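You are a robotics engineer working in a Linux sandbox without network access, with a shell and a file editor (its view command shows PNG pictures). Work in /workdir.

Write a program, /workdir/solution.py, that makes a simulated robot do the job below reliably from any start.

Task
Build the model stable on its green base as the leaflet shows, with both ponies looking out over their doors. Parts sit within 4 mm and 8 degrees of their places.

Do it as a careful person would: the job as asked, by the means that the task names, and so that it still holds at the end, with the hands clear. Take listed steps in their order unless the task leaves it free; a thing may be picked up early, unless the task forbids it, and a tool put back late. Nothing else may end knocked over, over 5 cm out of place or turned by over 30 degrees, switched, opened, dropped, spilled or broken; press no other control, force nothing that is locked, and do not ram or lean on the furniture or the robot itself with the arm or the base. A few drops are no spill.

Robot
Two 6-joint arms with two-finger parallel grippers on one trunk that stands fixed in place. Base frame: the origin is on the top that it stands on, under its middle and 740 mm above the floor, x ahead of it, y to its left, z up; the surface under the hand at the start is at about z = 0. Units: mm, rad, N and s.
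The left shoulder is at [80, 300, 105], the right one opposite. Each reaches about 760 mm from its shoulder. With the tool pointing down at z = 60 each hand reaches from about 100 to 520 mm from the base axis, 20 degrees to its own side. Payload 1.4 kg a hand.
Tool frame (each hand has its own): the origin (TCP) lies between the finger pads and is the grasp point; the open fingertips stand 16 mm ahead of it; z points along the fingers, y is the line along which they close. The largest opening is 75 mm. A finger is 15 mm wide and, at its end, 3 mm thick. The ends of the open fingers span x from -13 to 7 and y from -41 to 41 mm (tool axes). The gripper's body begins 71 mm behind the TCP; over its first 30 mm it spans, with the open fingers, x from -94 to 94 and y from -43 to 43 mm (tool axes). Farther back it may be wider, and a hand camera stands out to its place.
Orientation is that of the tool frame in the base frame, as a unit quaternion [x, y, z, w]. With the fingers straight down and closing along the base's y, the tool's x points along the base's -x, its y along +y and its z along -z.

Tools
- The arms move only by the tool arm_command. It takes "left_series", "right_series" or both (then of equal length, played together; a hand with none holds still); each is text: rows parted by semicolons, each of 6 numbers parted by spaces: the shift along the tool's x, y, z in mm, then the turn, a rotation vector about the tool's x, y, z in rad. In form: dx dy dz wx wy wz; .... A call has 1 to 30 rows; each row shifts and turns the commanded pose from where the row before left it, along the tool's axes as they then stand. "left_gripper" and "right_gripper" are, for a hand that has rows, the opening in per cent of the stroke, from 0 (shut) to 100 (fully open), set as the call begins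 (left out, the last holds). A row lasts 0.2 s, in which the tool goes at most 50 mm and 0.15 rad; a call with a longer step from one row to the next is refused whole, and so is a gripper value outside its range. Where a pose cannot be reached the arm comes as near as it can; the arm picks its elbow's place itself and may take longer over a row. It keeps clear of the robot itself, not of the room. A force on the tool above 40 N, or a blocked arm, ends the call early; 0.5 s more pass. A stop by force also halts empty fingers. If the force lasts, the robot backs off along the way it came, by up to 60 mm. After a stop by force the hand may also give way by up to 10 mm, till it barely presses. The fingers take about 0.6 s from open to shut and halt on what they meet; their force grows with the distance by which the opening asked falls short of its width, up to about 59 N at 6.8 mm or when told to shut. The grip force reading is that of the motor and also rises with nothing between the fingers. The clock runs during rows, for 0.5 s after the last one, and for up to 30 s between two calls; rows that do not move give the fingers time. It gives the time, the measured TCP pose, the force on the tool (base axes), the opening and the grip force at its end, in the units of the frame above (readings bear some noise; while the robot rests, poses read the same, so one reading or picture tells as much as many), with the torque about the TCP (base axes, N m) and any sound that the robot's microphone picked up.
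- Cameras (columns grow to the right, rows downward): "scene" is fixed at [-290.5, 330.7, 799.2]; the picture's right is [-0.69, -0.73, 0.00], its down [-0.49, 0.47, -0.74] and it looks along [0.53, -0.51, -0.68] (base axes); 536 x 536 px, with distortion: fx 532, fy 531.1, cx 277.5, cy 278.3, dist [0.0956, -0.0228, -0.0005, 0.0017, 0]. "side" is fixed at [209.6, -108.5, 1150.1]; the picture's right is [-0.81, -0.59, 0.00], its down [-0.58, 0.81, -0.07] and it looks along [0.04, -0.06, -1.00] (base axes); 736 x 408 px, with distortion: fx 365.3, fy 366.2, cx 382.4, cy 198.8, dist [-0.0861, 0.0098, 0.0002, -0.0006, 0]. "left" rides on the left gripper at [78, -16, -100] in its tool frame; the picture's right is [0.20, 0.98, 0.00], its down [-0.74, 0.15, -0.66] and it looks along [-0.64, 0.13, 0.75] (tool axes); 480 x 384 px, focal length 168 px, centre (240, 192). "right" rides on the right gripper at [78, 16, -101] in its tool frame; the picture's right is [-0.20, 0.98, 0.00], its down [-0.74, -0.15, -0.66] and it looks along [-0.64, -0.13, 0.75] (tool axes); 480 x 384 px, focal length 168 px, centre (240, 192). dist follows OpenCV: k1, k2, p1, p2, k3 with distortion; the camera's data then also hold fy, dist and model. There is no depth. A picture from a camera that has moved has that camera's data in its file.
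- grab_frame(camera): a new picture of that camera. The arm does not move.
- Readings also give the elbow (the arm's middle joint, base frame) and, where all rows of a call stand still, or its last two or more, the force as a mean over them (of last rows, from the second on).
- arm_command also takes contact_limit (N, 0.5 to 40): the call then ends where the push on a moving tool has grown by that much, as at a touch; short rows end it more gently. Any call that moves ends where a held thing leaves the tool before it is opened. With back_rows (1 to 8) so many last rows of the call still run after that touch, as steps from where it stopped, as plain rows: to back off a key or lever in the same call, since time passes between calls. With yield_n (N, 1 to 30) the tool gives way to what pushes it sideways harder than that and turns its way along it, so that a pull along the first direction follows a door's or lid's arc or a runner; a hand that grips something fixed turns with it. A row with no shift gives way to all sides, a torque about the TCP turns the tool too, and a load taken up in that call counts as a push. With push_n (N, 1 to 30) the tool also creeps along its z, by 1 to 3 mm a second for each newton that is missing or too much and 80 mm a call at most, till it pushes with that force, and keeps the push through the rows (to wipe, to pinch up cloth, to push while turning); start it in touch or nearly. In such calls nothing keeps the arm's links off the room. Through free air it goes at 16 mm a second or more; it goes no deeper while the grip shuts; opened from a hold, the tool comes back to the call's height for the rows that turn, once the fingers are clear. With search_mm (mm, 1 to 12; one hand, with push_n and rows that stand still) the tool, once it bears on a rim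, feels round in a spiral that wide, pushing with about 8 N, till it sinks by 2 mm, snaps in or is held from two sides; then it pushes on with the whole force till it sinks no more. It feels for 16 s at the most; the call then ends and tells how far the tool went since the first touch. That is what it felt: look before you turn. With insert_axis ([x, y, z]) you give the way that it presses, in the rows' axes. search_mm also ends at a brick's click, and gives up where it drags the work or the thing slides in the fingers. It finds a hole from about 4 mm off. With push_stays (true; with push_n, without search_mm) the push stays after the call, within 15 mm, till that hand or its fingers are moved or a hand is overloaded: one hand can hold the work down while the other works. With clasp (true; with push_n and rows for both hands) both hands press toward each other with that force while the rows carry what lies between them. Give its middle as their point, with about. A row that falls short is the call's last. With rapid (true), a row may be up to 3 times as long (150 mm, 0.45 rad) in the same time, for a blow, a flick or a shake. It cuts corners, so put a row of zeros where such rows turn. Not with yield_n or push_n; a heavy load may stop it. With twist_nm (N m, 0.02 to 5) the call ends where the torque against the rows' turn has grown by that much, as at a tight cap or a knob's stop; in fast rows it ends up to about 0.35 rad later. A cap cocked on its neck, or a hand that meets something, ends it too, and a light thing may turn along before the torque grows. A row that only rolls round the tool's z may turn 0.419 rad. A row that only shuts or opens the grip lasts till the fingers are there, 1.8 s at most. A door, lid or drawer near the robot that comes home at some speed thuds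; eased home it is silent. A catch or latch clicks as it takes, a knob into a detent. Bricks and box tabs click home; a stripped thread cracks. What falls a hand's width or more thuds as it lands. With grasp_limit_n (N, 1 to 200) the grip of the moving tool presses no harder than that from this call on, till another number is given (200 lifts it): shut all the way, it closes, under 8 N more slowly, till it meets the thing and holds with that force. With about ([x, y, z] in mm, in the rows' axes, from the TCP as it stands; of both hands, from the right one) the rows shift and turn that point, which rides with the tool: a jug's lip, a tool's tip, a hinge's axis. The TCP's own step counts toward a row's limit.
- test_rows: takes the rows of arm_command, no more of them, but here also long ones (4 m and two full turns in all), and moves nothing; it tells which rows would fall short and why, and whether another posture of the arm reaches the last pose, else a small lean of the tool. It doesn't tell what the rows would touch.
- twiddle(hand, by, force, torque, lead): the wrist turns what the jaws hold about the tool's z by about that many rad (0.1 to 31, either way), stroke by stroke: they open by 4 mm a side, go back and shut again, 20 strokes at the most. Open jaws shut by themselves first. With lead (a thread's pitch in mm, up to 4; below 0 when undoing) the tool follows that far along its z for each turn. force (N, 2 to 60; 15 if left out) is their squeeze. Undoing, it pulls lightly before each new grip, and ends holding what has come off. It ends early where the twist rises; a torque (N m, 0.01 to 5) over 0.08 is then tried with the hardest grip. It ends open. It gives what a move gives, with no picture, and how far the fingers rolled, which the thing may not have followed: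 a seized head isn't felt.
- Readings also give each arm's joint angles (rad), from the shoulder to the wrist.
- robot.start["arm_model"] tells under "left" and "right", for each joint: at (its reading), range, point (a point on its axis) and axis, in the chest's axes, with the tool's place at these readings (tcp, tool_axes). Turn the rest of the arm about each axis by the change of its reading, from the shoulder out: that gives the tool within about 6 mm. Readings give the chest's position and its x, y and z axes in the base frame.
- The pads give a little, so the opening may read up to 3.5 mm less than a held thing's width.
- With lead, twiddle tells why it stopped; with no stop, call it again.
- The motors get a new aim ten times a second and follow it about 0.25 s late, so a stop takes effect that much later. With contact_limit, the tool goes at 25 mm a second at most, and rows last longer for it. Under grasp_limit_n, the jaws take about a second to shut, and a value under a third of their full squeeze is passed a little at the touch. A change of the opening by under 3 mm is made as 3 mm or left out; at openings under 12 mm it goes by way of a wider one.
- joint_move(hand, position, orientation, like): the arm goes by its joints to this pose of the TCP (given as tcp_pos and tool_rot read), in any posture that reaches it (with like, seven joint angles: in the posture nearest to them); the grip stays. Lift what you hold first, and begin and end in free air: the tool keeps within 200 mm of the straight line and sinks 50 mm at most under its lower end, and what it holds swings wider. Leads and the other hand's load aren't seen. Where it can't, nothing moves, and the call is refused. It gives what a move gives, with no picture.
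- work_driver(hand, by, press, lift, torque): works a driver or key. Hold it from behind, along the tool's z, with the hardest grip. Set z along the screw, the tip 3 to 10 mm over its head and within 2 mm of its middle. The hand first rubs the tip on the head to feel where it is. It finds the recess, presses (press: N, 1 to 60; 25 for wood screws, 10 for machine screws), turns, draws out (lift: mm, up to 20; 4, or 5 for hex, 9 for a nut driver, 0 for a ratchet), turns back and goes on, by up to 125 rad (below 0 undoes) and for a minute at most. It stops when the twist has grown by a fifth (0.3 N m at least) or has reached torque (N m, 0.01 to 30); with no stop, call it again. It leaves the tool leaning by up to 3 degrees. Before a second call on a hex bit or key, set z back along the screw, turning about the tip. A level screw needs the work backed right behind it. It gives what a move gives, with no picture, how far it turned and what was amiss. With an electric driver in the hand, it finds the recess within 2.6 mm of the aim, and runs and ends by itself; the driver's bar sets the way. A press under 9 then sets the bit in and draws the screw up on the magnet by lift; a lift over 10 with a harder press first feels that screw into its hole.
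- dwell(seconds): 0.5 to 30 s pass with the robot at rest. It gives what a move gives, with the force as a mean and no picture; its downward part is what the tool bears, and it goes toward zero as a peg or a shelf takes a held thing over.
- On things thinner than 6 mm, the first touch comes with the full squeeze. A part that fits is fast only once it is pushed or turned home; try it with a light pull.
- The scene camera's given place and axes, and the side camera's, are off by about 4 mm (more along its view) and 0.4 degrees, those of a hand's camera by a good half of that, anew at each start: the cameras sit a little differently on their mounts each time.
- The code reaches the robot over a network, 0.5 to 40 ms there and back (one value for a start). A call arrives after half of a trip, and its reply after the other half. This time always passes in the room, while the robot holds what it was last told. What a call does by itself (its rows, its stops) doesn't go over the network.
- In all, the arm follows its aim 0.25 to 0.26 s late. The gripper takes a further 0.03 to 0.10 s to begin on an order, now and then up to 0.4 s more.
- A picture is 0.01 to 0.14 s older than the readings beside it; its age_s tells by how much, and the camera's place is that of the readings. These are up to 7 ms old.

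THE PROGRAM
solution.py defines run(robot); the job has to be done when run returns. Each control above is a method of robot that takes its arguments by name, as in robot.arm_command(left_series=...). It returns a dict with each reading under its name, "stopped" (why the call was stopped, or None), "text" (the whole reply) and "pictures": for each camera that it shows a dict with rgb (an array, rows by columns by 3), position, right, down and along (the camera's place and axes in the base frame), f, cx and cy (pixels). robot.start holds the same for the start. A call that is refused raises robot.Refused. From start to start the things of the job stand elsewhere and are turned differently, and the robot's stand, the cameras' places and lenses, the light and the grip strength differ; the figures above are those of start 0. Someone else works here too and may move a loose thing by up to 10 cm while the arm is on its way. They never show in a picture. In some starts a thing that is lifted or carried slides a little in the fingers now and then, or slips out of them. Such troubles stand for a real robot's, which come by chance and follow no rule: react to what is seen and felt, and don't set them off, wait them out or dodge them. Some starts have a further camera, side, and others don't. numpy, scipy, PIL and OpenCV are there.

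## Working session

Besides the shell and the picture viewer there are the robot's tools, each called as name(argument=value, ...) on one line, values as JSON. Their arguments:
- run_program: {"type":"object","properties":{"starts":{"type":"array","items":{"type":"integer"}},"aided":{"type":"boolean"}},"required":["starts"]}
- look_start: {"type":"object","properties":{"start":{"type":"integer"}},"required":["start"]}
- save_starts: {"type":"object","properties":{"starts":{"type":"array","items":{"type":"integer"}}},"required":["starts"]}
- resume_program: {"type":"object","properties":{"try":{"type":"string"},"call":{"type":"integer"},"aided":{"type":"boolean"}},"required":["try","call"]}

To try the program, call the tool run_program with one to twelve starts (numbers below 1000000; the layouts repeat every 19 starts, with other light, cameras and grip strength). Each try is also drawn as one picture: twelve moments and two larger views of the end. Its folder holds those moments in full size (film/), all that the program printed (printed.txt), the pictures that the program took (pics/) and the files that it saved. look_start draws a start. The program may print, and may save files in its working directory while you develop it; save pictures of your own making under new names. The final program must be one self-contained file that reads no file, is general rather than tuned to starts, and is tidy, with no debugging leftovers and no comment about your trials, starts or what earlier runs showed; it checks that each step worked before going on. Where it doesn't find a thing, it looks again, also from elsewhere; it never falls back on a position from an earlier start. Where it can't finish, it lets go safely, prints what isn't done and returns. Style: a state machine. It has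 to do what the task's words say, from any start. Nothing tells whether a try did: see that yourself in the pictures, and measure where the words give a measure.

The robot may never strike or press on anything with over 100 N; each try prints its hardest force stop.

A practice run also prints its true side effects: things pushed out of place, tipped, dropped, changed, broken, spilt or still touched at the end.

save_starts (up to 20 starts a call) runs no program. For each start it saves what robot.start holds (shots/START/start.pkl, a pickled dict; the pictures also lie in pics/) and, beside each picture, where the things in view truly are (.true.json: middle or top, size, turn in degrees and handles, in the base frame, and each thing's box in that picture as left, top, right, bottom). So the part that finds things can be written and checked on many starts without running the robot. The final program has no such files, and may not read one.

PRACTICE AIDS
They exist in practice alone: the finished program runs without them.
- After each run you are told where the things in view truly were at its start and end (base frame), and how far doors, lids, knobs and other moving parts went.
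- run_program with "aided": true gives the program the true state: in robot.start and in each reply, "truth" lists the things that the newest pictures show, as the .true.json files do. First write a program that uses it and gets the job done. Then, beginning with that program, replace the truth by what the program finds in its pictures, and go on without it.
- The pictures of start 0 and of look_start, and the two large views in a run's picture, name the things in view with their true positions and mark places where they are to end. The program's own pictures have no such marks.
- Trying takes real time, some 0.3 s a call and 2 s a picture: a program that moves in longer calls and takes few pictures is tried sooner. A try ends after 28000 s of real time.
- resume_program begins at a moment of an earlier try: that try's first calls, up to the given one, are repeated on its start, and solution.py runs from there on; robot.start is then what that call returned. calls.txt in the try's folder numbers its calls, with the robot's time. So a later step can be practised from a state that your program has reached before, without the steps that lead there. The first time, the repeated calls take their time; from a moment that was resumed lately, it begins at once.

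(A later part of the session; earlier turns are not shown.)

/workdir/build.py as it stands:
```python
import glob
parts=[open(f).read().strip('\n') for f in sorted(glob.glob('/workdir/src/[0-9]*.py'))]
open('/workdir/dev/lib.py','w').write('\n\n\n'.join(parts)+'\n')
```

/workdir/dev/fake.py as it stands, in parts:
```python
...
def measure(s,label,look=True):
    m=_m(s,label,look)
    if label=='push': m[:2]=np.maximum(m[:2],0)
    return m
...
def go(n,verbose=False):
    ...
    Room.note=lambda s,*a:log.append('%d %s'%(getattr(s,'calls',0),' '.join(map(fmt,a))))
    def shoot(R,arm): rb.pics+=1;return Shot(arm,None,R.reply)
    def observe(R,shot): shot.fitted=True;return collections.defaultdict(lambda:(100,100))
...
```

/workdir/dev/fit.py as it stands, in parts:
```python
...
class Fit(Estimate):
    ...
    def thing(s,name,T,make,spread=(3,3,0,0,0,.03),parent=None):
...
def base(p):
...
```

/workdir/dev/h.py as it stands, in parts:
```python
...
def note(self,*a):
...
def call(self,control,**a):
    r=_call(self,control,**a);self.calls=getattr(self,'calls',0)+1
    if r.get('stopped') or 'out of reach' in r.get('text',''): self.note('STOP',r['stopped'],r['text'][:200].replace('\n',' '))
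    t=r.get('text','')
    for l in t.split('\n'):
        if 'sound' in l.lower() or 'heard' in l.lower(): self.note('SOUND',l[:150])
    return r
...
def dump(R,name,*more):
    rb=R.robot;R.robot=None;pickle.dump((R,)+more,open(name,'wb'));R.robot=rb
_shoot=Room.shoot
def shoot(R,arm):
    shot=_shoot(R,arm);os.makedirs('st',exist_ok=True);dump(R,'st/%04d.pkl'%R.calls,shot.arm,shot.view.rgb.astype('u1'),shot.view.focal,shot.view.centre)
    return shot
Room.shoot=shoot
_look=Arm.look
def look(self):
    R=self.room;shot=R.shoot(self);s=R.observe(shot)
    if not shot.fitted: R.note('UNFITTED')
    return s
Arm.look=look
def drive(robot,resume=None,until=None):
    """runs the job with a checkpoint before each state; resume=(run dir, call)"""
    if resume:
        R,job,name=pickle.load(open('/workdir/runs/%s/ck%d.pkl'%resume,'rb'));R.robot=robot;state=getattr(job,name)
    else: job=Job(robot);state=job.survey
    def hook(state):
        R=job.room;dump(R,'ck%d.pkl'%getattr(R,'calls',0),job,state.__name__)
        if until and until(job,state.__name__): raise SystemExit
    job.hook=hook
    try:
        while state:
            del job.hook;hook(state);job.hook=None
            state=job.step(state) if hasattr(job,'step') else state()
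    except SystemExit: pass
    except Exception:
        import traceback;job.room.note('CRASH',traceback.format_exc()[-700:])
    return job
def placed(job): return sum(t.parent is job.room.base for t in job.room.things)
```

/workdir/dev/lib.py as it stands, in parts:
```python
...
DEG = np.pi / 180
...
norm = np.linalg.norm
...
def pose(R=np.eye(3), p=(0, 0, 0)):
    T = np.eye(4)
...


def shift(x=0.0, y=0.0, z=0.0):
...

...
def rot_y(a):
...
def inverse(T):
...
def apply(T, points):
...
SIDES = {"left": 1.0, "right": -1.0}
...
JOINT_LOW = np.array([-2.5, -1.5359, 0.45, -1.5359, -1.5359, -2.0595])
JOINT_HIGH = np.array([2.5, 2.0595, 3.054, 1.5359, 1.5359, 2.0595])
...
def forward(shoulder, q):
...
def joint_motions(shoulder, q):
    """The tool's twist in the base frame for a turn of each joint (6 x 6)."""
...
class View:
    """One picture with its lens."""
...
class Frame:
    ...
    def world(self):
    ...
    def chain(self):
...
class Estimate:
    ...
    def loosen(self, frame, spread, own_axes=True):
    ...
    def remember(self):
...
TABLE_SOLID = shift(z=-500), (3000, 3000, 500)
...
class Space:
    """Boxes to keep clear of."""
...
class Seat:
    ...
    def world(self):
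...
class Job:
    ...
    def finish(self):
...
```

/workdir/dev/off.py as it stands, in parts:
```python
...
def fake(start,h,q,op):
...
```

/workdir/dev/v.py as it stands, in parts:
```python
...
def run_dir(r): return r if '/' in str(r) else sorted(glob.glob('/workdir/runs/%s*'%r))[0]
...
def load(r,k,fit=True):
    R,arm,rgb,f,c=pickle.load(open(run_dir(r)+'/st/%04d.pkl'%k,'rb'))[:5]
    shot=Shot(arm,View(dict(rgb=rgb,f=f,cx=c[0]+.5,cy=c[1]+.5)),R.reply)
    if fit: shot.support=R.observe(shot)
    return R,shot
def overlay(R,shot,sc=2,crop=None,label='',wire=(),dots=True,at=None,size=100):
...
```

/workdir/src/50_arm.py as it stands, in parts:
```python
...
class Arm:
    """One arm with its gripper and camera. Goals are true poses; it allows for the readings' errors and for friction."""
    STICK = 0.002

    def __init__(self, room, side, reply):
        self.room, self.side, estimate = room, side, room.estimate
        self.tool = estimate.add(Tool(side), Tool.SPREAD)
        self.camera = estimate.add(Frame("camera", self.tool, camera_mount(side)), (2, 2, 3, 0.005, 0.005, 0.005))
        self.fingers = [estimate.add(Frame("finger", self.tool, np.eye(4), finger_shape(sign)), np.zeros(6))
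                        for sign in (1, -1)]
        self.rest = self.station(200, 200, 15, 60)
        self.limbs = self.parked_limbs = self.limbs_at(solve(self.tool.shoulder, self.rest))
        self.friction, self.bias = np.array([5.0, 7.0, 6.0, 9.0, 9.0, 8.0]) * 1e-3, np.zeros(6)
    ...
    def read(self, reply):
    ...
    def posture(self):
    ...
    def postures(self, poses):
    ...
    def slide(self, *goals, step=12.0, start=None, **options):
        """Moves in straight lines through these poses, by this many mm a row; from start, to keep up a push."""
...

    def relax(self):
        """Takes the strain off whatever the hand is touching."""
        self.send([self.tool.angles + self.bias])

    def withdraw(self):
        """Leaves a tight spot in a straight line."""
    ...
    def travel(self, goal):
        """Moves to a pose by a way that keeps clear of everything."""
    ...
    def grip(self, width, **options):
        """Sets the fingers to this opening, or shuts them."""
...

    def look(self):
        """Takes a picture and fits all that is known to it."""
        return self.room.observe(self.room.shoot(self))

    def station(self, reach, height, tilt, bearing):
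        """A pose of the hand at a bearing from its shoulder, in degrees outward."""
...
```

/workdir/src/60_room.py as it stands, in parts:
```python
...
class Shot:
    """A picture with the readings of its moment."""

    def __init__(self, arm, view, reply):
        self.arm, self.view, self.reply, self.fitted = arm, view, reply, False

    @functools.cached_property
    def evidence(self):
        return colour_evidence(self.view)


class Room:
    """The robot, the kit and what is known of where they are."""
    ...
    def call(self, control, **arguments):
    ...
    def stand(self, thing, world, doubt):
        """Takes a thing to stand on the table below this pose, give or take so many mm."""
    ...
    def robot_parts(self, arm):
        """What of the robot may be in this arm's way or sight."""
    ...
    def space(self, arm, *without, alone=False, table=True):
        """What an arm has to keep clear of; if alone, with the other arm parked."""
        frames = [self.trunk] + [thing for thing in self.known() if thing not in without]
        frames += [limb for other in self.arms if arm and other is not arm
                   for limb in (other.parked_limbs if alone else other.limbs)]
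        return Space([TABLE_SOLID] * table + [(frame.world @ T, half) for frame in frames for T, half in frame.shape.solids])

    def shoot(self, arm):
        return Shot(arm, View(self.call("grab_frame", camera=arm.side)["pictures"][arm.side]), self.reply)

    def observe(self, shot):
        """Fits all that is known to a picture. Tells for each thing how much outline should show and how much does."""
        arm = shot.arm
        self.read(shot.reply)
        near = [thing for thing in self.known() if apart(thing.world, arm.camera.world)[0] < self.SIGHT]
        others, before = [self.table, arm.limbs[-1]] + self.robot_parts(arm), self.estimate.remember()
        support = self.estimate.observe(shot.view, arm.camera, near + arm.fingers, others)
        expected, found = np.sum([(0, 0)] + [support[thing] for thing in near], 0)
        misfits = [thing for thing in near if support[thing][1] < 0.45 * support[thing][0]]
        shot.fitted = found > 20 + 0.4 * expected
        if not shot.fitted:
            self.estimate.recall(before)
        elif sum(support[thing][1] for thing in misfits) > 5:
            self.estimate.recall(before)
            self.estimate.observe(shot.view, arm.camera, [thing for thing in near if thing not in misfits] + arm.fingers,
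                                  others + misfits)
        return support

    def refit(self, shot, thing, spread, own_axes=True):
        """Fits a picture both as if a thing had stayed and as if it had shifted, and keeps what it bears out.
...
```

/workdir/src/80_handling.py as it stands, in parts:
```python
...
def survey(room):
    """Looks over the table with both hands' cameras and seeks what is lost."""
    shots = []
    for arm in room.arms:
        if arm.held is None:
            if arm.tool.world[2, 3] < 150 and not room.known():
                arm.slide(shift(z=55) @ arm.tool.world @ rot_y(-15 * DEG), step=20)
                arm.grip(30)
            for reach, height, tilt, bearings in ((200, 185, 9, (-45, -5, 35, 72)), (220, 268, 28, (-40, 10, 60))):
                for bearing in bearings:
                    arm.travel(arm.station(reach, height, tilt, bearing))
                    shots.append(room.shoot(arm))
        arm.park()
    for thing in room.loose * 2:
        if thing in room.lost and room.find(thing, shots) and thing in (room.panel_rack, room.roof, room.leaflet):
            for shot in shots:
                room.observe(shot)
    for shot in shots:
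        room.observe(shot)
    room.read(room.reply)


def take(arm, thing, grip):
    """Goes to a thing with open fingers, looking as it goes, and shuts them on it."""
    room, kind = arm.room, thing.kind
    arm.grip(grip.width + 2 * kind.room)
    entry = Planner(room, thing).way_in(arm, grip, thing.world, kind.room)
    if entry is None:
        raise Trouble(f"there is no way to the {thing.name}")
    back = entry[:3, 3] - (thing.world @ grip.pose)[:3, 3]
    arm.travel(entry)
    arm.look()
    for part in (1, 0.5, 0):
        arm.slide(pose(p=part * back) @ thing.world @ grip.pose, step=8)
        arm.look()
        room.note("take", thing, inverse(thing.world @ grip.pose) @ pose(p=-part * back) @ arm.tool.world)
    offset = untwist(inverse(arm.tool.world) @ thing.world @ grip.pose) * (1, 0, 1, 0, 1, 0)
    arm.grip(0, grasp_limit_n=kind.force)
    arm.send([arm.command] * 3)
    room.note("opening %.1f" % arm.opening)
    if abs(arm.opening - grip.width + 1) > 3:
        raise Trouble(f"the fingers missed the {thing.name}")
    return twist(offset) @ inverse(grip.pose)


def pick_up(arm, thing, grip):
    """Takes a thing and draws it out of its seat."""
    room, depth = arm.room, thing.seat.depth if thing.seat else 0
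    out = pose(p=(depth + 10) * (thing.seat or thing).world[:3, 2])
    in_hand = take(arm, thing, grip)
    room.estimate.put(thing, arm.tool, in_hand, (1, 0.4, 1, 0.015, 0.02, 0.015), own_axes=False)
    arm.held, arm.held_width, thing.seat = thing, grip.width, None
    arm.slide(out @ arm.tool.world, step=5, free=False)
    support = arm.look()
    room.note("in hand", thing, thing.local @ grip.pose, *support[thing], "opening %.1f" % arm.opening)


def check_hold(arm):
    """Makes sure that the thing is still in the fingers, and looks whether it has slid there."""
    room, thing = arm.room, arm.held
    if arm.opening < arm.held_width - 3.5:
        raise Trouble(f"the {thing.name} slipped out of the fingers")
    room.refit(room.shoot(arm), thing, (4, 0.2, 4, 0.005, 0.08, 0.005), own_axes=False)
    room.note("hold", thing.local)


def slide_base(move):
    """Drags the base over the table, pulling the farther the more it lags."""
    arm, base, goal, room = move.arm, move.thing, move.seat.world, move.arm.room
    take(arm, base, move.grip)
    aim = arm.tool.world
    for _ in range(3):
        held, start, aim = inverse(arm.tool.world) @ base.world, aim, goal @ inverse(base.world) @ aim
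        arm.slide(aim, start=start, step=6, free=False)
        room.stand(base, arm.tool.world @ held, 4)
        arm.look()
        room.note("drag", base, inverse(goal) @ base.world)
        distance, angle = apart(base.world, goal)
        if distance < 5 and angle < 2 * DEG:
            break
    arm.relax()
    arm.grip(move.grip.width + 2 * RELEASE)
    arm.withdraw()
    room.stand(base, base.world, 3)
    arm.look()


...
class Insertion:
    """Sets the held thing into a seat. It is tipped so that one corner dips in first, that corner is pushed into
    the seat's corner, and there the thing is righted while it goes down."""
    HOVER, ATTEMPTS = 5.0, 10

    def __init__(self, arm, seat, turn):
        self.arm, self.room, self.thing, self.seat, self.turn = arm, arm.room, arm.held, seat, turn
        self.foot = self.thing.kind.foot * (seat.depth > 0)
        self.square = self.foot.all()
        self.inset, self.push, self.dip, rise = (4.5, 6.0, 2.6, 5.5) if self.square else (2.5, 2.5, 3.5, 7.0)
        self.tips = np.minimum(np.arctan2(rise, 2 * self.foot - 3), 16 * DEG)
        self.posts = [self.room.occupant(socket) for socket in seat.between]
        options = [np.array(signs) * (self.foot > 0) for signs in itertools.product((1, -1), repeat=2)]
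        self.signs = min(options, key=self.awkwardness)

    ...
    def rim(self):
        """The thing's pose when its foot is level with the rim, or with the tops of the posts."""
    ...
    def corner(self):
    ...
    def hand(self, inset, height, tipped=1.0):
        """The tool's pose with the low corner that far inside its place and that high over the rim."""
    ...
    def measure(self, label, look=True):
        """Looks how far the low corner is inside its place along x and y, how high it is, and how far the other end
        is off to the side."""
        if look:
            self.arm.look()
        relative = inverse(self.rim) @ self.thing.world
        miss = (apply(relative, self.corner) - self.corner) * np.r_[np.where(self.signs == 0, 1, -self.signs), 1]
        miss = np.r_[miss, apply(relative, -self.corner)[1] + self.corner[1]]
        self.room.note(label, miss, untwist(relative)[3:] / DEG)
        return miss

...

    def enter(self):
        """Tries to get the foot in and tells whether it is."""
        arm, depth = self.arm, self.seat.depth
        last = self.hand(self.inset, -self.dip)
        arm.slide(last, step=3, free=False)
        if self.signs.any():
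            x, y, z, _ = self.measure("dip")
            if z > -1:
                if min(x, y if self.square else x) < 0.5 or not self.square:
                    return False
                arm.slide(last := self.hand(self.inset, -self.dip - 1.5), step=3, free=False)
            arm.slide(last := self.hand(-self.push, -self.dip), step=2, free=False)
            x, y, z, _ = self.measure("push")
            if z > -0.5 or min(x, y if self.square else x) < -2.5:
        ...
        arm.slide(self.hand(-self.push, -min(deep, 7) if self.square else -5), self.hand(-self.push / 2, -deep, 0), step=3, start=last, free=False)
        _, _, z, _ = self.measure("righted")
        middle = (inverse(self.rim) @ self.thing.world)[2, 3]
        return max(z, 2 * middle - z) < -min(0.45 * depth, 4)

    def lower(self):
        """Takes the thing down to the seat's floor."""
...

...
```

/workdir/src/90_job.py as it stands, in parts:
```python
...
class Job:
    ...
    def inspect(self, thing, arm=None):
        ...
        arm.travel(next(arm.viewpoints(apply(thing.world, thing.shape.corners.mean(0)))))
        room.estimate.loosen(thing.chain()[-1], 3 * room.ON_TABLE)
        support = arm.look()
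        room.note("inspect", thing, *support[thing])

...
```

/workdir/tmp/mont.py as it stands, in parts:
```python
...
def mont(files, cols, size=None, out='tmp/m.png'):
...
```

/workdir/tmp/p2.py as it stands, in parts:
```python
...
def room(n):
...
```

View /workdir/tmp/m.png

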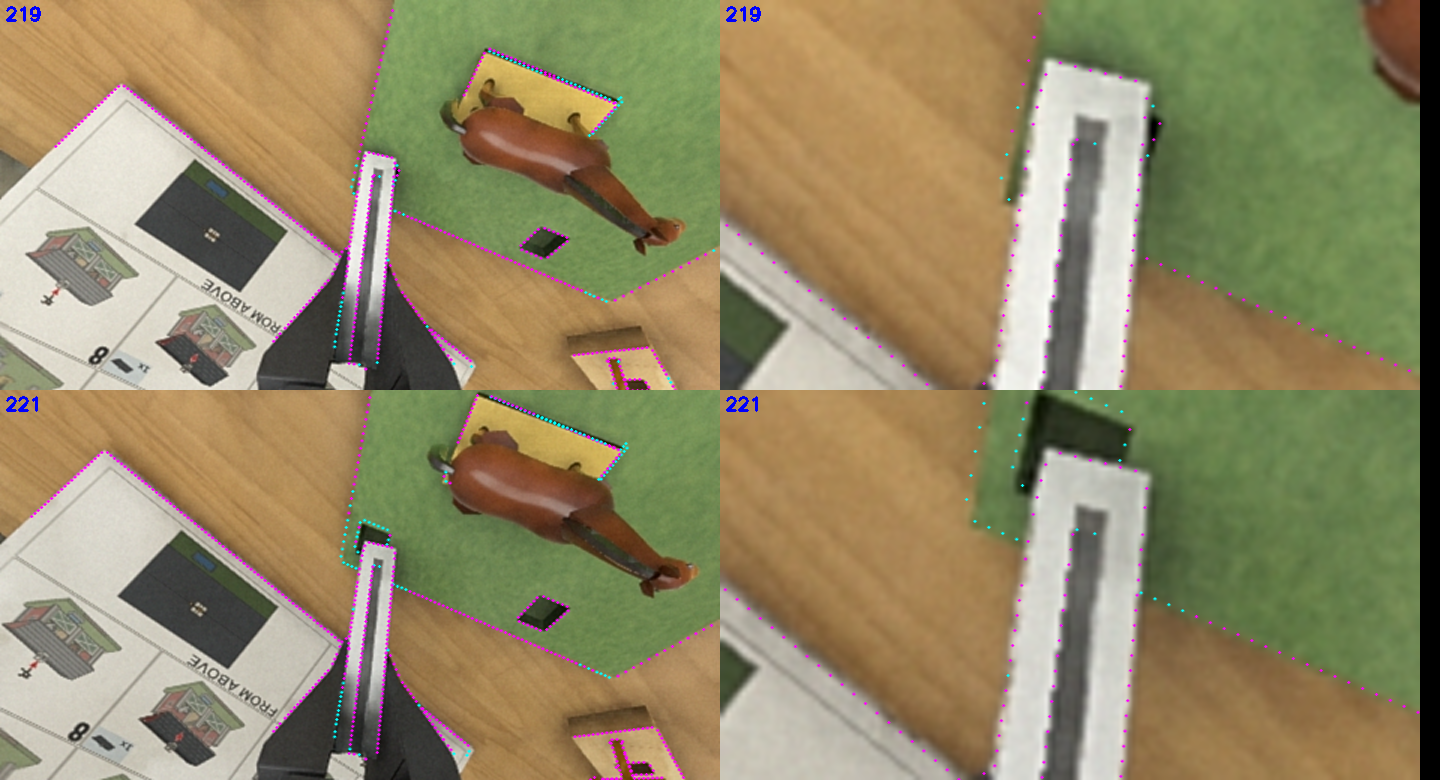

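```bash
cd /workdir; python - <<'E'
s=open('src/60_room.py').read()
s=s.replace('''    """A picture with the readings of its moment."""

    def __init__(self, arm, view, reply):
        self.arm, self.view, self.reply, self.fitted = arm, view, reply, False
''','''    """A picture with the readings of its moment, and the loose thing that it is about, if any."""

    def __init__(self, arm, view, reply, subject=None):
        self.arm, self.view, self.reply, self.subject, self.fitted = arm, view, reply, subject, False
''')
s=s.replace('''    def shoot(self, arm):
        return Shot(arm, View(self.call("grab_frame", camera=arm.side)["pictures"][arm.side]), self.reply)
''','''    def shoot(self, arm, subject=None, doubt=0.0):
        """Takes a picture; its subject may have been nudged by so many mm since the last one."""
        if subject:
            subject = subject.chain()[-1]
            self.estimate.loosen(subject, doubt * self.ON_TABLE)
        return Shot(arm, View(self.call("grab_frame", camera=arm.side)["pictures"][arm.side]), self.reply, subject)
''')
s=s.replace('''        others, before = [self.table, arm.limbs[-1]] + self.robot_parts(arm), self.estimate.remember()
''','''        others, before = [self.table, arm.limbs[-1]] + self.robot_parts(arm), self.estimate.remember()
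        if shot.subject in (self.base, self.post_rack, self.panel_rack):
            others += [thing for thing in near if thing.chain()[-1] not in (shot.subject, arm.tool)]
            near = [thing for thing in near if thing not in others]
''')
s=s.replace('''        frames += [limb for other in self.arms if arm and other is not arm
                   for limb in (other.parked_limbs if alone else other.limbs)]
        return Space([TABLE_SOLID] * table + [(frame.world @ T, half) for frame in frames for T, half in frame.shape.solids])
''','''        solids = [(frame.world @ T, half) for frame in frames for T, half in frame.shape.solids]
        for other in self.arms:
            if arm and other is not arm:
                solids += [(limb.world @ T, half + (35 if alone else 10))
                           for limb in (other.parked_limbs if alone else other.limbs) for T, half in limb.shape.solids]
        return Space(solids + [TABLE_SOLID] * table)
''')
open('src/60_room.py','w').write(s)
s=open('src/50_arm.py').read()
s=s.replace('''    def look(self):
        """Takes a picture and fits all that is known to it."""
        return self.room.observe(self.room.shoot(self))
''','''    def look(self, subject=None, doubt=0.0):
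        """Takes a picture and fits what is known to it."""
        return self.room.observe(self.room.shoot(self, subject, doubt))
''')
open('src/50_arm.py','w').write(s)
s=open('src/80_handling.py').read()
s=s.replace('''                arm.slide(shift(z=55) @ arm.tool.world @ rot_y(-15 * DEG), step=20)
''','''                reach, bearing = norm((arm.tool.world[:3, 3] - arm.tool.shoulder)[:2]), arm.posture[0] * SIDES[arm.side] / DEG
                arm.slide(arm.station(reach, 180, 15, bearing), arm.station(200, 185, 9, bearing), step=20)
''')
s=s.replace('''    arm.travel(entry)
    arm.look()
    for part in (1, 0.5, 0):
        arm.slide(pose(p=part * back) @ thing.world @ grip.pose, step=8)
        arm.look()
''','''    arm.travel(entry)
    arm.look(thing, 1.5)
    for part in (1, 0.5, 0):
        arm.slide(pose(p=part * back) @ thing.world @ grip.pose, step=8)
        arm.look(thing, 0.3)
''')
s=s.replace('''        room.stand(base, arm.tool.world @ held, 4)
        arm.look()
''','''        room.stand(base, arm.tool.world @ held, 4)
        arm.look(base)
''').replace('''    room.stand(base, base.world, 3)
    arm.look()
''','''    arm.look(base, 3)
''')
s=s.replace('''    arm.withdraw()
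    support = arm.look()
''','''    arm.withdraw()
    support = arm.look(thing, 1)
''')
s=s.replace('''def check_hold(arm):''','''def check_hold(arm, subject=None):''').replace("room.refit(room.shoot(arm), thing","room.refit(room.shoot(arm, subject, 2), thing")
s=s.replace("            check_hold(arm)\n","            check_hold(arm, self.seat.parent)\n")
s=s.replace('''        if look:
            self.arm.look()
''','''        if look:
            self.arm.look(self.seat.parent, 0.5)
''')
s=s.replace('''        _, _, z, _ = self.measure("righted")
        middle = (inverse(self.rim) @ self.thing.world)[2, 3]
        return max(z, 2 * middle - z) < -min(0.45 * depth, 4)
''','''        x, y, z, aside = self.measure("righted")
        middle = (inverse(self.rim) @ self.thing.world)[2, 3]
        if depth < 6:
            return middle < -1.2 and max(abs(x), abs(y), abs(aside)) < 1.8
        return max(z, 2 * middle - z) < -3.5
''')
s=s.replace('''    out = pose(p=(depth + 10) * (thing.seat or thing).world[:3, 2])
''','''    out, source = pose(p=(depth + 10) * (thing.seat or thing).world[:3, 2]), thing.parent
''').replace('''    support = arm.look()
    room.note("in hand"''','''    support = arm.look(source, 1)
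    room.note("in hand"''')
open('src/80_handling.py','w').write(s)
s=open('src/90_job.py').read()
s=s.replace('''        room.estimate.loosen(thing.chain()[-1], 3 * room.ON_TABLE)
        support = arm.look()
''','''        support = arm.look(thing, 3)
''')
open('src/90_job.py','w').write(s)
s=open('dev/h.py').read()
s=s[:s.index('_shoot=Room.shoot')]+'''_shoot=Room.shoot
def shoot(R,arm,*a):
    shot=_shoot(R,arm,*a);os.makedirs('st',exist_ok=True);dump(R,'st/%04d.pkl'%R.calls,shot.arm,shot.view.rgb.astype('u1'),shot.view.focal,shot.view.centre,shot.subject)
    return shot
Room.shoot=shoot
def look(self,*a):
    R=self.room;shot=R.shoot(self,*a);s=R.observe(shot)
    if not shot.fitted: R.note('UNFITTED')
    return s
Arm.look=look
'''+s[s.index('def drive'):]
s=s.replace("r['text'][:200].replace('\\n',' '))","' '.join(l for l in r['text'].split('\\n') if not l.startswith(('left_','right_','time','chest')))[:250])")
open('dev/h.py','w').write(s)
s=open('dev/v.py').read()
s=s.replace('''    R,arm,rgb,f,c=pickle.load(open(run_dir(r)+'/st/%04d.pkl'%k,'rb'))[:5]
    shot=Shot(arm,View(dict(rgb=rgb,f=f,cx=c[0]+.5,cy=c[1]+.5)),R.reply)''','''    R,arm,rgb,f,c,*sub=pickle.load(open(run_dir(r)+'/st/%04d.pkl'%k,'rb'))
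    shot=Shot(arm,View(dict(rgb=rgb,f=f,cx=c[0]+.5,cy=c[1]+.5)),R.reply,*sub)''')
open('dev/v.py','w').write(s)
s=open('dev/fake.py').read()
s=s.replace("def shoot(R,arm):","def shoot(R,arm,*a):")
open('dev/fake.py','w').write(s)
E
python build.py; (./r dev/fake.py 5,2 > tmp/o1.txt &) ; ./r dev/fake.py 18,4 > tmp/o2.txt; sleep 5; cat tmp/o1.txt tmp/o2.txt | cut -c1-200
```

```text
5 placed 0 calls 97 pics 78 rows 1011 retries 10 5s 1 ['CRASH File "/workdir/dev/lib.py", line 1936, in place Insertion(move.arm, move.seat, move.turn).run() File "/workdir/dev/lib.py", line 1875, in 
2 placed 0 calls 113 pics 87 rows 1089 retries 10 6s 1 ['CRASH File "/workdir/dev/lib.py", line 1936, in place Insertion(move.arm, move.seat, move.turn).run() File "/workdir/dev/lib.py", line 1875, in
18 placed 0 calls 98 pics 78 rows 1004 retries 10 5s 1 ['CRASH File "/workdir/dev/lib.py", line 1936, in place Insertion(move.arm, move.seat, move.turn).run() File "/workdir/dev/lib.py", line 1875, in
4 placed 1 calls 136 pics 111 rows 1162 retries 14 4s 1 ['CRASH File "/workdir/dev/lib.py", line 1936, in place Insertion(move.arm, move.seat, move.turn).run() File "/workdir/dev/lib.py", line 1875, i
```

```bash
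cd /workdir; sed -i "s/if label=='push': m\[:2\]=np.maximum(m\[:2\],0)/if label in('push','righted'): m[[0,1,3]]=0/" dev/fake.py; (./r dev/fake.py 5,2 > tmp/o1.txt &) ; ./r dev/fake.py 18,4 > tmp/o2.txt; sleep 5; cat tmp/o1.txt tmp/o2.txt | cut -c1-200
```

```text
5 placed 18 calls 411 pics 274 rows 3009 retries 0 10s 3 ['379 TOUCH -4.15 57.62 [526.0 -61.4 53.1 1.6]', '379 TOUCH -4.00 57.62 [525.1 -61.8 59.3 2.0]'] 379 TOUCH -4.00 57.62 [525.1 -61.8 59.3 2.0]
2 placed 18 calls 472 pics 308 rows 3427 retries 1 13s 0 [] 
18 placed 18 calls 468 pics 303 rows 3531 retries 0 12s 3 ['400 TOUCH -0.21 23.49 [182.8 158.3 117.6 8.7]', '400 TOUCH -0.21 23.49 [182.8 158.3 117.6 8.7]'] 400 TOUCH -0.21 23.49 [182.8 158.3 117.6 8.
4 placed 18 calls 419 pics 274 rows 3223 retries 0 11s 3 ['356 TOUCH -0.03 15.45 [403.5 -380.6 128.1 10.7]', '356 TOUCH -0.03 15.45 [403.5 -380.6 128.1 10.7]'] 356 TOUCH -0.03 15.45 [403.5 -380.6 128.
```

run_program(starts=[4,2])

```text
start 4: the program ran to its end; ended at 266 s after 182 calls; force stops 0; side effects: st trough is still touched; picture: runs/020_start4/film.png
truly, at the start (base frame, mm): stable base middle [282.0, -316.0, 8.0], turned 13.0 degrees; grooved post middle [377.0, 129.0, 64.0], turned -91.0 degrees; grooved post middle [376.0, 81.0, 64.0], turned -91.0 degrees; grooved post middle [375.0, 33.0, 64.0], turned -91.0 degrees; grooved post middle [375.0, -15.0, 64.0], turned -91.0 degrees; grooved post middle [374.0, -63.0, 64.0], turned -91.0 degrees; grooved post middle [373.0, -111.0, 64.0], turned -91.0 degrees; red wall middle [176.0, 81.0, 55.0], turned 22.0 degrees; red wall middle [190.0, 45.0, 55.0], turned 22.0 degrees; red wall middle [205.0, 9.0, 55.0], turned 22.0 degrees; red wall middle [220.0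, -27.0, 55.0], turned 22.0 degrees; stall divider middle [234.0, -63.0, 55.0], turned 22.0 degrees; green half door middle [249.0, -99.0, 33.0], turned 22.0 degrees; green half door middle [264.0, -135.0, 33.0], turned 22.0 degrees; brown pony middle [128.0, -533.0, 39.0], turned -57.0 degrees; grey pony middle [189.0, -669.0, 39.0], turned -105.0 degrees
truly, at the end (base frame, mm): stable base middle [350.0, -353.0, 8.0], turned 43.0 degrees; grooved post middle [377.0, 129.0, 64.0], turned -91.0 degrees; grooved post middle [376.0, 81.0, 64.0], turned -91.0 degrees; grooved post middle [375.0, 33.0, 64.0], turned -91.0 degrees; grooved post middle [375.0, -15.0, 64.0], turned -91.0 degrees; grooved post middle [374.0, -63.0, 64.0], turned -91.0 degrees; grooved post middle [373.0, -111.0, 64.0], turned -91.0 degrees; red wall middle [176.0, 81.0, 55.0], turned 22.0 degrees; red wall middle [190.0, 45.0, 55.0], turned 22.0 degrees; red wall middle [205.0, 9.0, 55.0], turned 22.0 degrees; red wall middle [220.0, -27.0, 55.0], turned 22.0 degrees; stall divider middle [234.0, -63.0, 55.0], turned 22.0 degrees; green half door middle [249.0, -99.0, 33.0], turned 22.0 degrees; green half door middle [264.0, -135.0, 33.0], turned 22.0 degrees; brown pony middle [128.0, -533.0, 39.0], turned -57.0 degrees; grey pony middle [189.0, -669.0, 39.0], turned -105.0 degrees

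start 2: the program ran to its end; ended at 426 s after 319 calls; force stops 0; side effects: st post5 is still touched; picture: runs/020_start2/film.png
truly, at the start (base frame, mm): stable base middle [320.0, 210.0, 8.0], turned -176.0 degrees; grooved post middle [436.0, 710.0, 64.0], turned -94.0 degrees; grooved post middle [433.0, 662.0, 64.0], turned -94.0 degrees; grooved post middle [429.0, 614.0, 64.0], turned -94.0 degrees; grooved post middle [425.0, 566.0, 64.0], turned -94.0 degrees; grooved post middle [422.0, 518.0, 64.0], turned -94.0 degrees; grooved post middle [418.0, 471.0, 64.0], turned -94.0 degrees; red wall middle [212.0, 676.0, 55.0], turned 12.0 degrees; red wall middle [221.0, 638.0, 55.0], turned 12.0 degrees; red wall middle [229.0, 599.0, 55.0], turned 12.0 degrees; red wall middle [237.0, 561.0, 55.0], turned 12.0 degrees; stall divider middle [245.0, 523.0, 55.0], turned 12.0 degrees; green half door middle [253.0, 485.0, 33.0], turned 12.0 degrees; green half door middle [261.0, 447.0, 33.0], turned 12.0 degrees; brown pony middle [119.0, -109.0, 39.0], turned -122.0 degrees; grey pony middle [112.0, 44.0, 39.0], turned 35.0 degrees
truly, at the end (base frame, mm): stable base middle [314.0, 224.0, 8.0], turned -157.0 degrees; grooved post middle [436.0, 710.0, 64.0], turned -94.0 degrees; grooved post middle [433.0, 662.0, 64.0], turned -94.0 degrees; grooved post middle [429.0, 614.0, 64.0], turned -94.0 degrees; grooved post middle [425.0, 566.0, 64.0], turned -94.0 degrees; grooved post middle [422.0, 518.0, 64.0], turned -94.0 degrees; grooved post middle [158.0, 469.0, 183.0], turned -120.0 degrees; red wall middle [212.0, 676.0, 55.0], turned 12.0 degrees; red wall middle [221.0, 638.0, 55.0], turned 12.0 degrees;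 red wall middle [229.0, 599.0, 55.0], turned 12.0 degrees; red wall middle [237.0, 561.0, 55.0], turned 12.0 degrees; stall divider middle [245.0, 523.0, 55.0], turned 12.0 degrees; green half door middle [253.0, 485.0, 33.0], turned 12.0 degrees; green half door middle [261.0, 447.0, 33.0], turned 12.0 degrees; brown pony middle [372.0, 227.0, 51.0], turned 113.0 degrees; grey pony middle [271.0, 184.0, 51.0], turned 113.0 degrees
```

```bash
cd /workdir; sed -n '/===== trough/,$p' runs/020_start4/log.txt | grep -v "take\|hold\|failed\|refit" | cut -c1-110 | head -18; echo; sed -n '/===== post/,$p' runs/020_start2/log.txt | grep -v "take\|hold\|failed\|refit" | cut -c1-110 | head -18; cat > tmp/t.py <<'E'
from v import *
import re
ims=[]
for r,w in (('020_start4','righted'),('020_start2','push')):
  L=open(run_dir(r)+'/log.txt').read().split('=====')[-1]
  for k in [int(x) for x in re.findall(r'(\d+) '+w,L)][:1]:
   for k in (k-2,k):
    R,s=load(r,k);v=s.arm.held
    ims.append(overlay(R,s,5,at=apply(v.world,(0,0,20)),size=(130,78),label=k))
mont(ims,2)
E
./r tmp/t.py
```

```text
58 ===== trough [55.0 -72.0] right True [8.9 0.0 24.4 177.3 -0.0 -31.3] 3.28
69 opening 21.3
71 in hand trough [0.6 -0.3 0.0 0.0 0.2 -0.2] 90 58 opening 21.3
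71 signs [-1.0 -1.0]
76 hover [6.0 3.0 3.9 1.6] [16.1 -6.9 0.4]
78 dip [4.6 2.7 -2.2 1.3] [15.8 -6.7 0.3]
80 push [-1.5 1.1 -2.9 -1.7] [17.0 -7.2 -1.0]
82 righted [-1.9 0.7 -4.9 0.2] [0.9 -0.1 -0.6]
82 RETRY
86 hover [5.8 3.4 1.6 1.7] [15.1 -6.6 -0.1]
88 hover [5.0 3.2 2.4 1.4] [15.6 -6.9 -0.1]
90 hover [4.2 4.5 4.5 2.8] [16.0 -6.8 -0.0]
92 dip [4.3 4.6 0.2 3.0] [16.2 -6.6 0.2]
95 push [-1.8 1.3 -3.3 -1.2] [16.9 -7.4 -0.6]
97 righted [-2.3 0.5 -5.1 0.3] [1.1 -0.2 -0.2]
97 RETRY
101 hover [6.7 4.6 6.4 2.6] [15.7 -7.0 -0.3]
103 hover [5.1 4.7 5.6 2.9] [16.2 -7.3 0.0]

214 ===== post [-110.0 80.0] left True [38.0 0.0 65.8 173.9 -0.0 -46.6] 2.25
225 opening 17.3
227 in hand post [-0.3 -0.2 1.6 -0.8 0.1 0.3] 85 78 opening 17.3
227 signs [-1.0 -1.0]
232 hover [5.7 5.1 5.0 3.8] [15.8 -15.7 -0.1]
234 dip [5.6 4.8 -2.1 3.5] [15.8 -15.5 -0.0]
236 push [-5.0 -5.5 -1.9 -6.8] [15.8 -15.7 0.2]
236 RETRY
240 hover [3.7 1.8 3.4 0.6] [15.7 -16.1 0.7]
242 hover [4.5 4.2 3.8 2.8] [16.0 -16.2 0.2]
244 dip [4.4 4.7 -0.3 3.4] [16.1 -16.0 0.1]
247 push [-2.8 -2.9 -0.7 -4.4] [15.8 -16.0 -0.6]
247 RETRY
251 hover [3.9 3.8 5.3 2.4] [16.2 -16.0 0.0]
253 dip [3.6 4.3 -1.7 3.0] [16.0 -15.7 0.3]
255 push [-4.3 -5.1 -1.4 -6.5] [15.9 -15.8 0.1]
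255 RETRY
259 hover [3.7 2.8 5.2 1.6] [15.8 -15.8 0.4]
```

View /workdir/tmp/m.png

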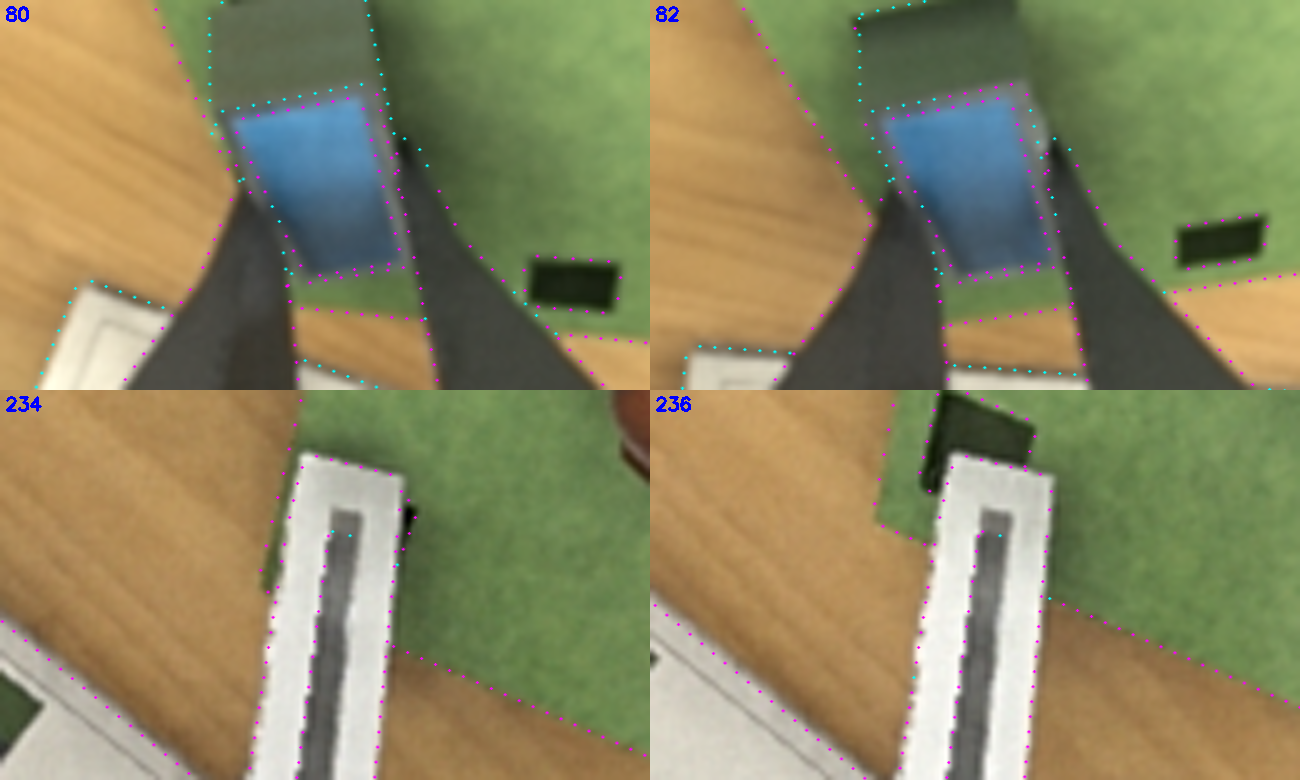

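```bash
cd /workdir; python - <<'E'
s=open('src/50_arm.py').read()
s=s.replace('''    STICK = 0.002
''','''    STICK = 0.002
    STIFFNESS = np.array([80, 80, 80, 10, 10, 10]) * 1e3
''')
s=s.replace('''    def relax(self):''','''    def pressing(self, T, point, force):
        """The goal to give so that the hand, if it is stopped at a pose, presses with a force at a point."""
        q = self.postures([T])[0]
        torques = np.r_[force, np.cross(point, force)] @ joint_motions(self.tool.shoulder, q)
        return forward(self.tool.shoulder, np.clip(q + torques / self.STIFFNESS, JOINT_LOW + 0.01, JOINT_HIGH - 0.01))

    def relax(self):''')
open('src/50_arm.py','w').write(s)
s=open('src/80_handling.py').read()
a=s.index('    def enter(self):');b=s.index('    def lower(self):')
s=s[:a]+'''    def cornered(self, height, tipped=1.0):
        """The goal that keeps the low corner pushed into the seat's corner."""
        if not self.square:
            return self.hand(-2.5, height, tipped)
        force = self.rim[:3, :2] @ self.signs * self.PUSH
        return self.arm.pressing(self.hand(0, height, tipped), apply(self.rim, self.corner), force)

    def enter(self):
        """Tries to get the foot in and tells whether it is."""
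        arm, depth = self.arm, self.seat.depth
        arm.slide(last := self.hand(self.inset, -self.dip), step=3, free=False)
        if self.signs.any():
            self.measure("dip")
            arm.slide(self.hand(0, -self.dip), last := self.cornered(-self.dip), step=2, free=False)
            x, y, z, _ = self.measure("push")
            if self.square and min(x, y) < -3:
                self.dip += 1.2
                return False
            if z > 0.5:
                return False
        deep = min(depth + 2.5, 10)
        arm.slide(self.cornered(-min(self.dip + 3 * self.square + 1, deep)), self.cornered(-deep, 0), step=3, start=last, free=False)
        x, y, z, aside = self.measure("righted")
        middle = (inverse(self.rim) @ self.thing.world)[2, 3]
        if depth < 6:
            return middle < -1.2 and max(abs(x), abs(y), abs(aside)) < 0.8 - 0.6 * middle
        return max(z, 2 * middle - z) < -4

'''+s[b:]
s=s.replace("    HOVER, ATTEMPTS = 5.0, 10\n","    HOVER, PUSH, ATTEMPTS = 5.0, 0.6, 10\n")
s=s.replace("self.inset, self.push, self.dip, rise = (4.5, 6.0, 2.6, 5.5) if self.square else (2.5, 2.5, 3.5, 7.0)",
"self.inset, self.dip, rise = (4.5, min(3.6, 0.7 * seat.depth), 5.5) if self.square else (2.5, 3.5, 7.0)")
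open('src/80_handling.py','w').write(s)
E
python build.py; ./r dev/fake.py 2 | cut -c1-200; ls runs/020_start2/*.pkl runs/020_start4/*.pkl | tr '\n' ' '
cat > solution.py <<'E'
import sys; sys.path.insert(0,'/workdir/dev')
from h import *
def run(robot):
    job=drive(robot,until=lambda j,s:s=='choose' and placed(j)>=16)
    job.finish()
E
python - <<'E'
s=open('/workdir/dev/h.py').read()
s=s.replace('''    if resume:
        R,job,name=pickle.load(open('/workdir/runs/%s/ck%d.pkl'%resume,'rb'))''','''    if robot.start['time']>0:
        resume=[f for f in glob.glob('/workdir/runs/*_start%s/ck*_%.1f.pkl'%(os.getcwd().split('start')[-1],robot.start['time'])) if os.getcwd() not in f]
        R,job,name=pickle.load(open(sorted(resume)[-1],'rb'))''')
s=s.replace("dump(R,'ck%d.pkl'%getattr(R,'calls',0),job,state.__name__)","dump(R,'ck%d_%.1f.pkl'%(getattr(R,'calls',0),R.reply['time']),job,state.__name__);R.note('>',state.__name__)")
open('/workdir/dev/h.py','w').write(s)
import pickle,sys,shutil
sys.path.insert(0,'/workdir/dev')
import h
for f in ('runs/020_start2/ck227.pkl','runs/020_start4/ck71.pkl'):
    R=pickle.load(open('/workdir/'+f,'rb'))[0];shutil.copy(f,f[:-4]+'_%.1f.pkl'%R.reply['time']);print(R.reply['time'])
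E
sed -n '227p' runs/020_start2/calls.txt
```

```text
2 placed 18 calls 475 pics 309 rows 3413 retries 0 12s 3 ['409 TOUCH -0.16 21.67 [209.1 227.1 127.8 10.7]', '409 TOUCH -0.16 21.67 [209.1 227.1 127.8 10.7]'] 409 TOUCH -0.16 21.67 [209.1 227.1 127.8 1
runs/020_start2/ck0.pkl runs/020_start2/ck117.pkl runs/020_start2/ck120.pkl runs/020_start2/ck133.pkl runs/020_start2/ck144.pkl runs/020_start2/ck146.pkl runs/020_start2/ck161.pkl runs/020_start2/ck178.pkl runs/020_start2/ck180.pkl runs/020_start2/ck193.pkl runs/020_start2/ck212.pkl runs/020_start2/ck214.pkl runs/020_start2/ck227.pkl runs/020_start2/ck34.pkl runs/020_start2/ck55.pkl runs/020_start2/ck58.pkl runs/020_start2/ck71.pkl runs/020_start2/ck82.pkl runs/020_start2/ck84.pkl runs/020_start2/ck99.pkl runs/020_start4/ck0.pkl runs/020_start4/ck34.pkl runs/020_start4/ck55.pkl runs/020_start4/ck58.pkl runs/020_start4/ck71.pkl 345.0
124.3
227 345.0 s grab_frame
```

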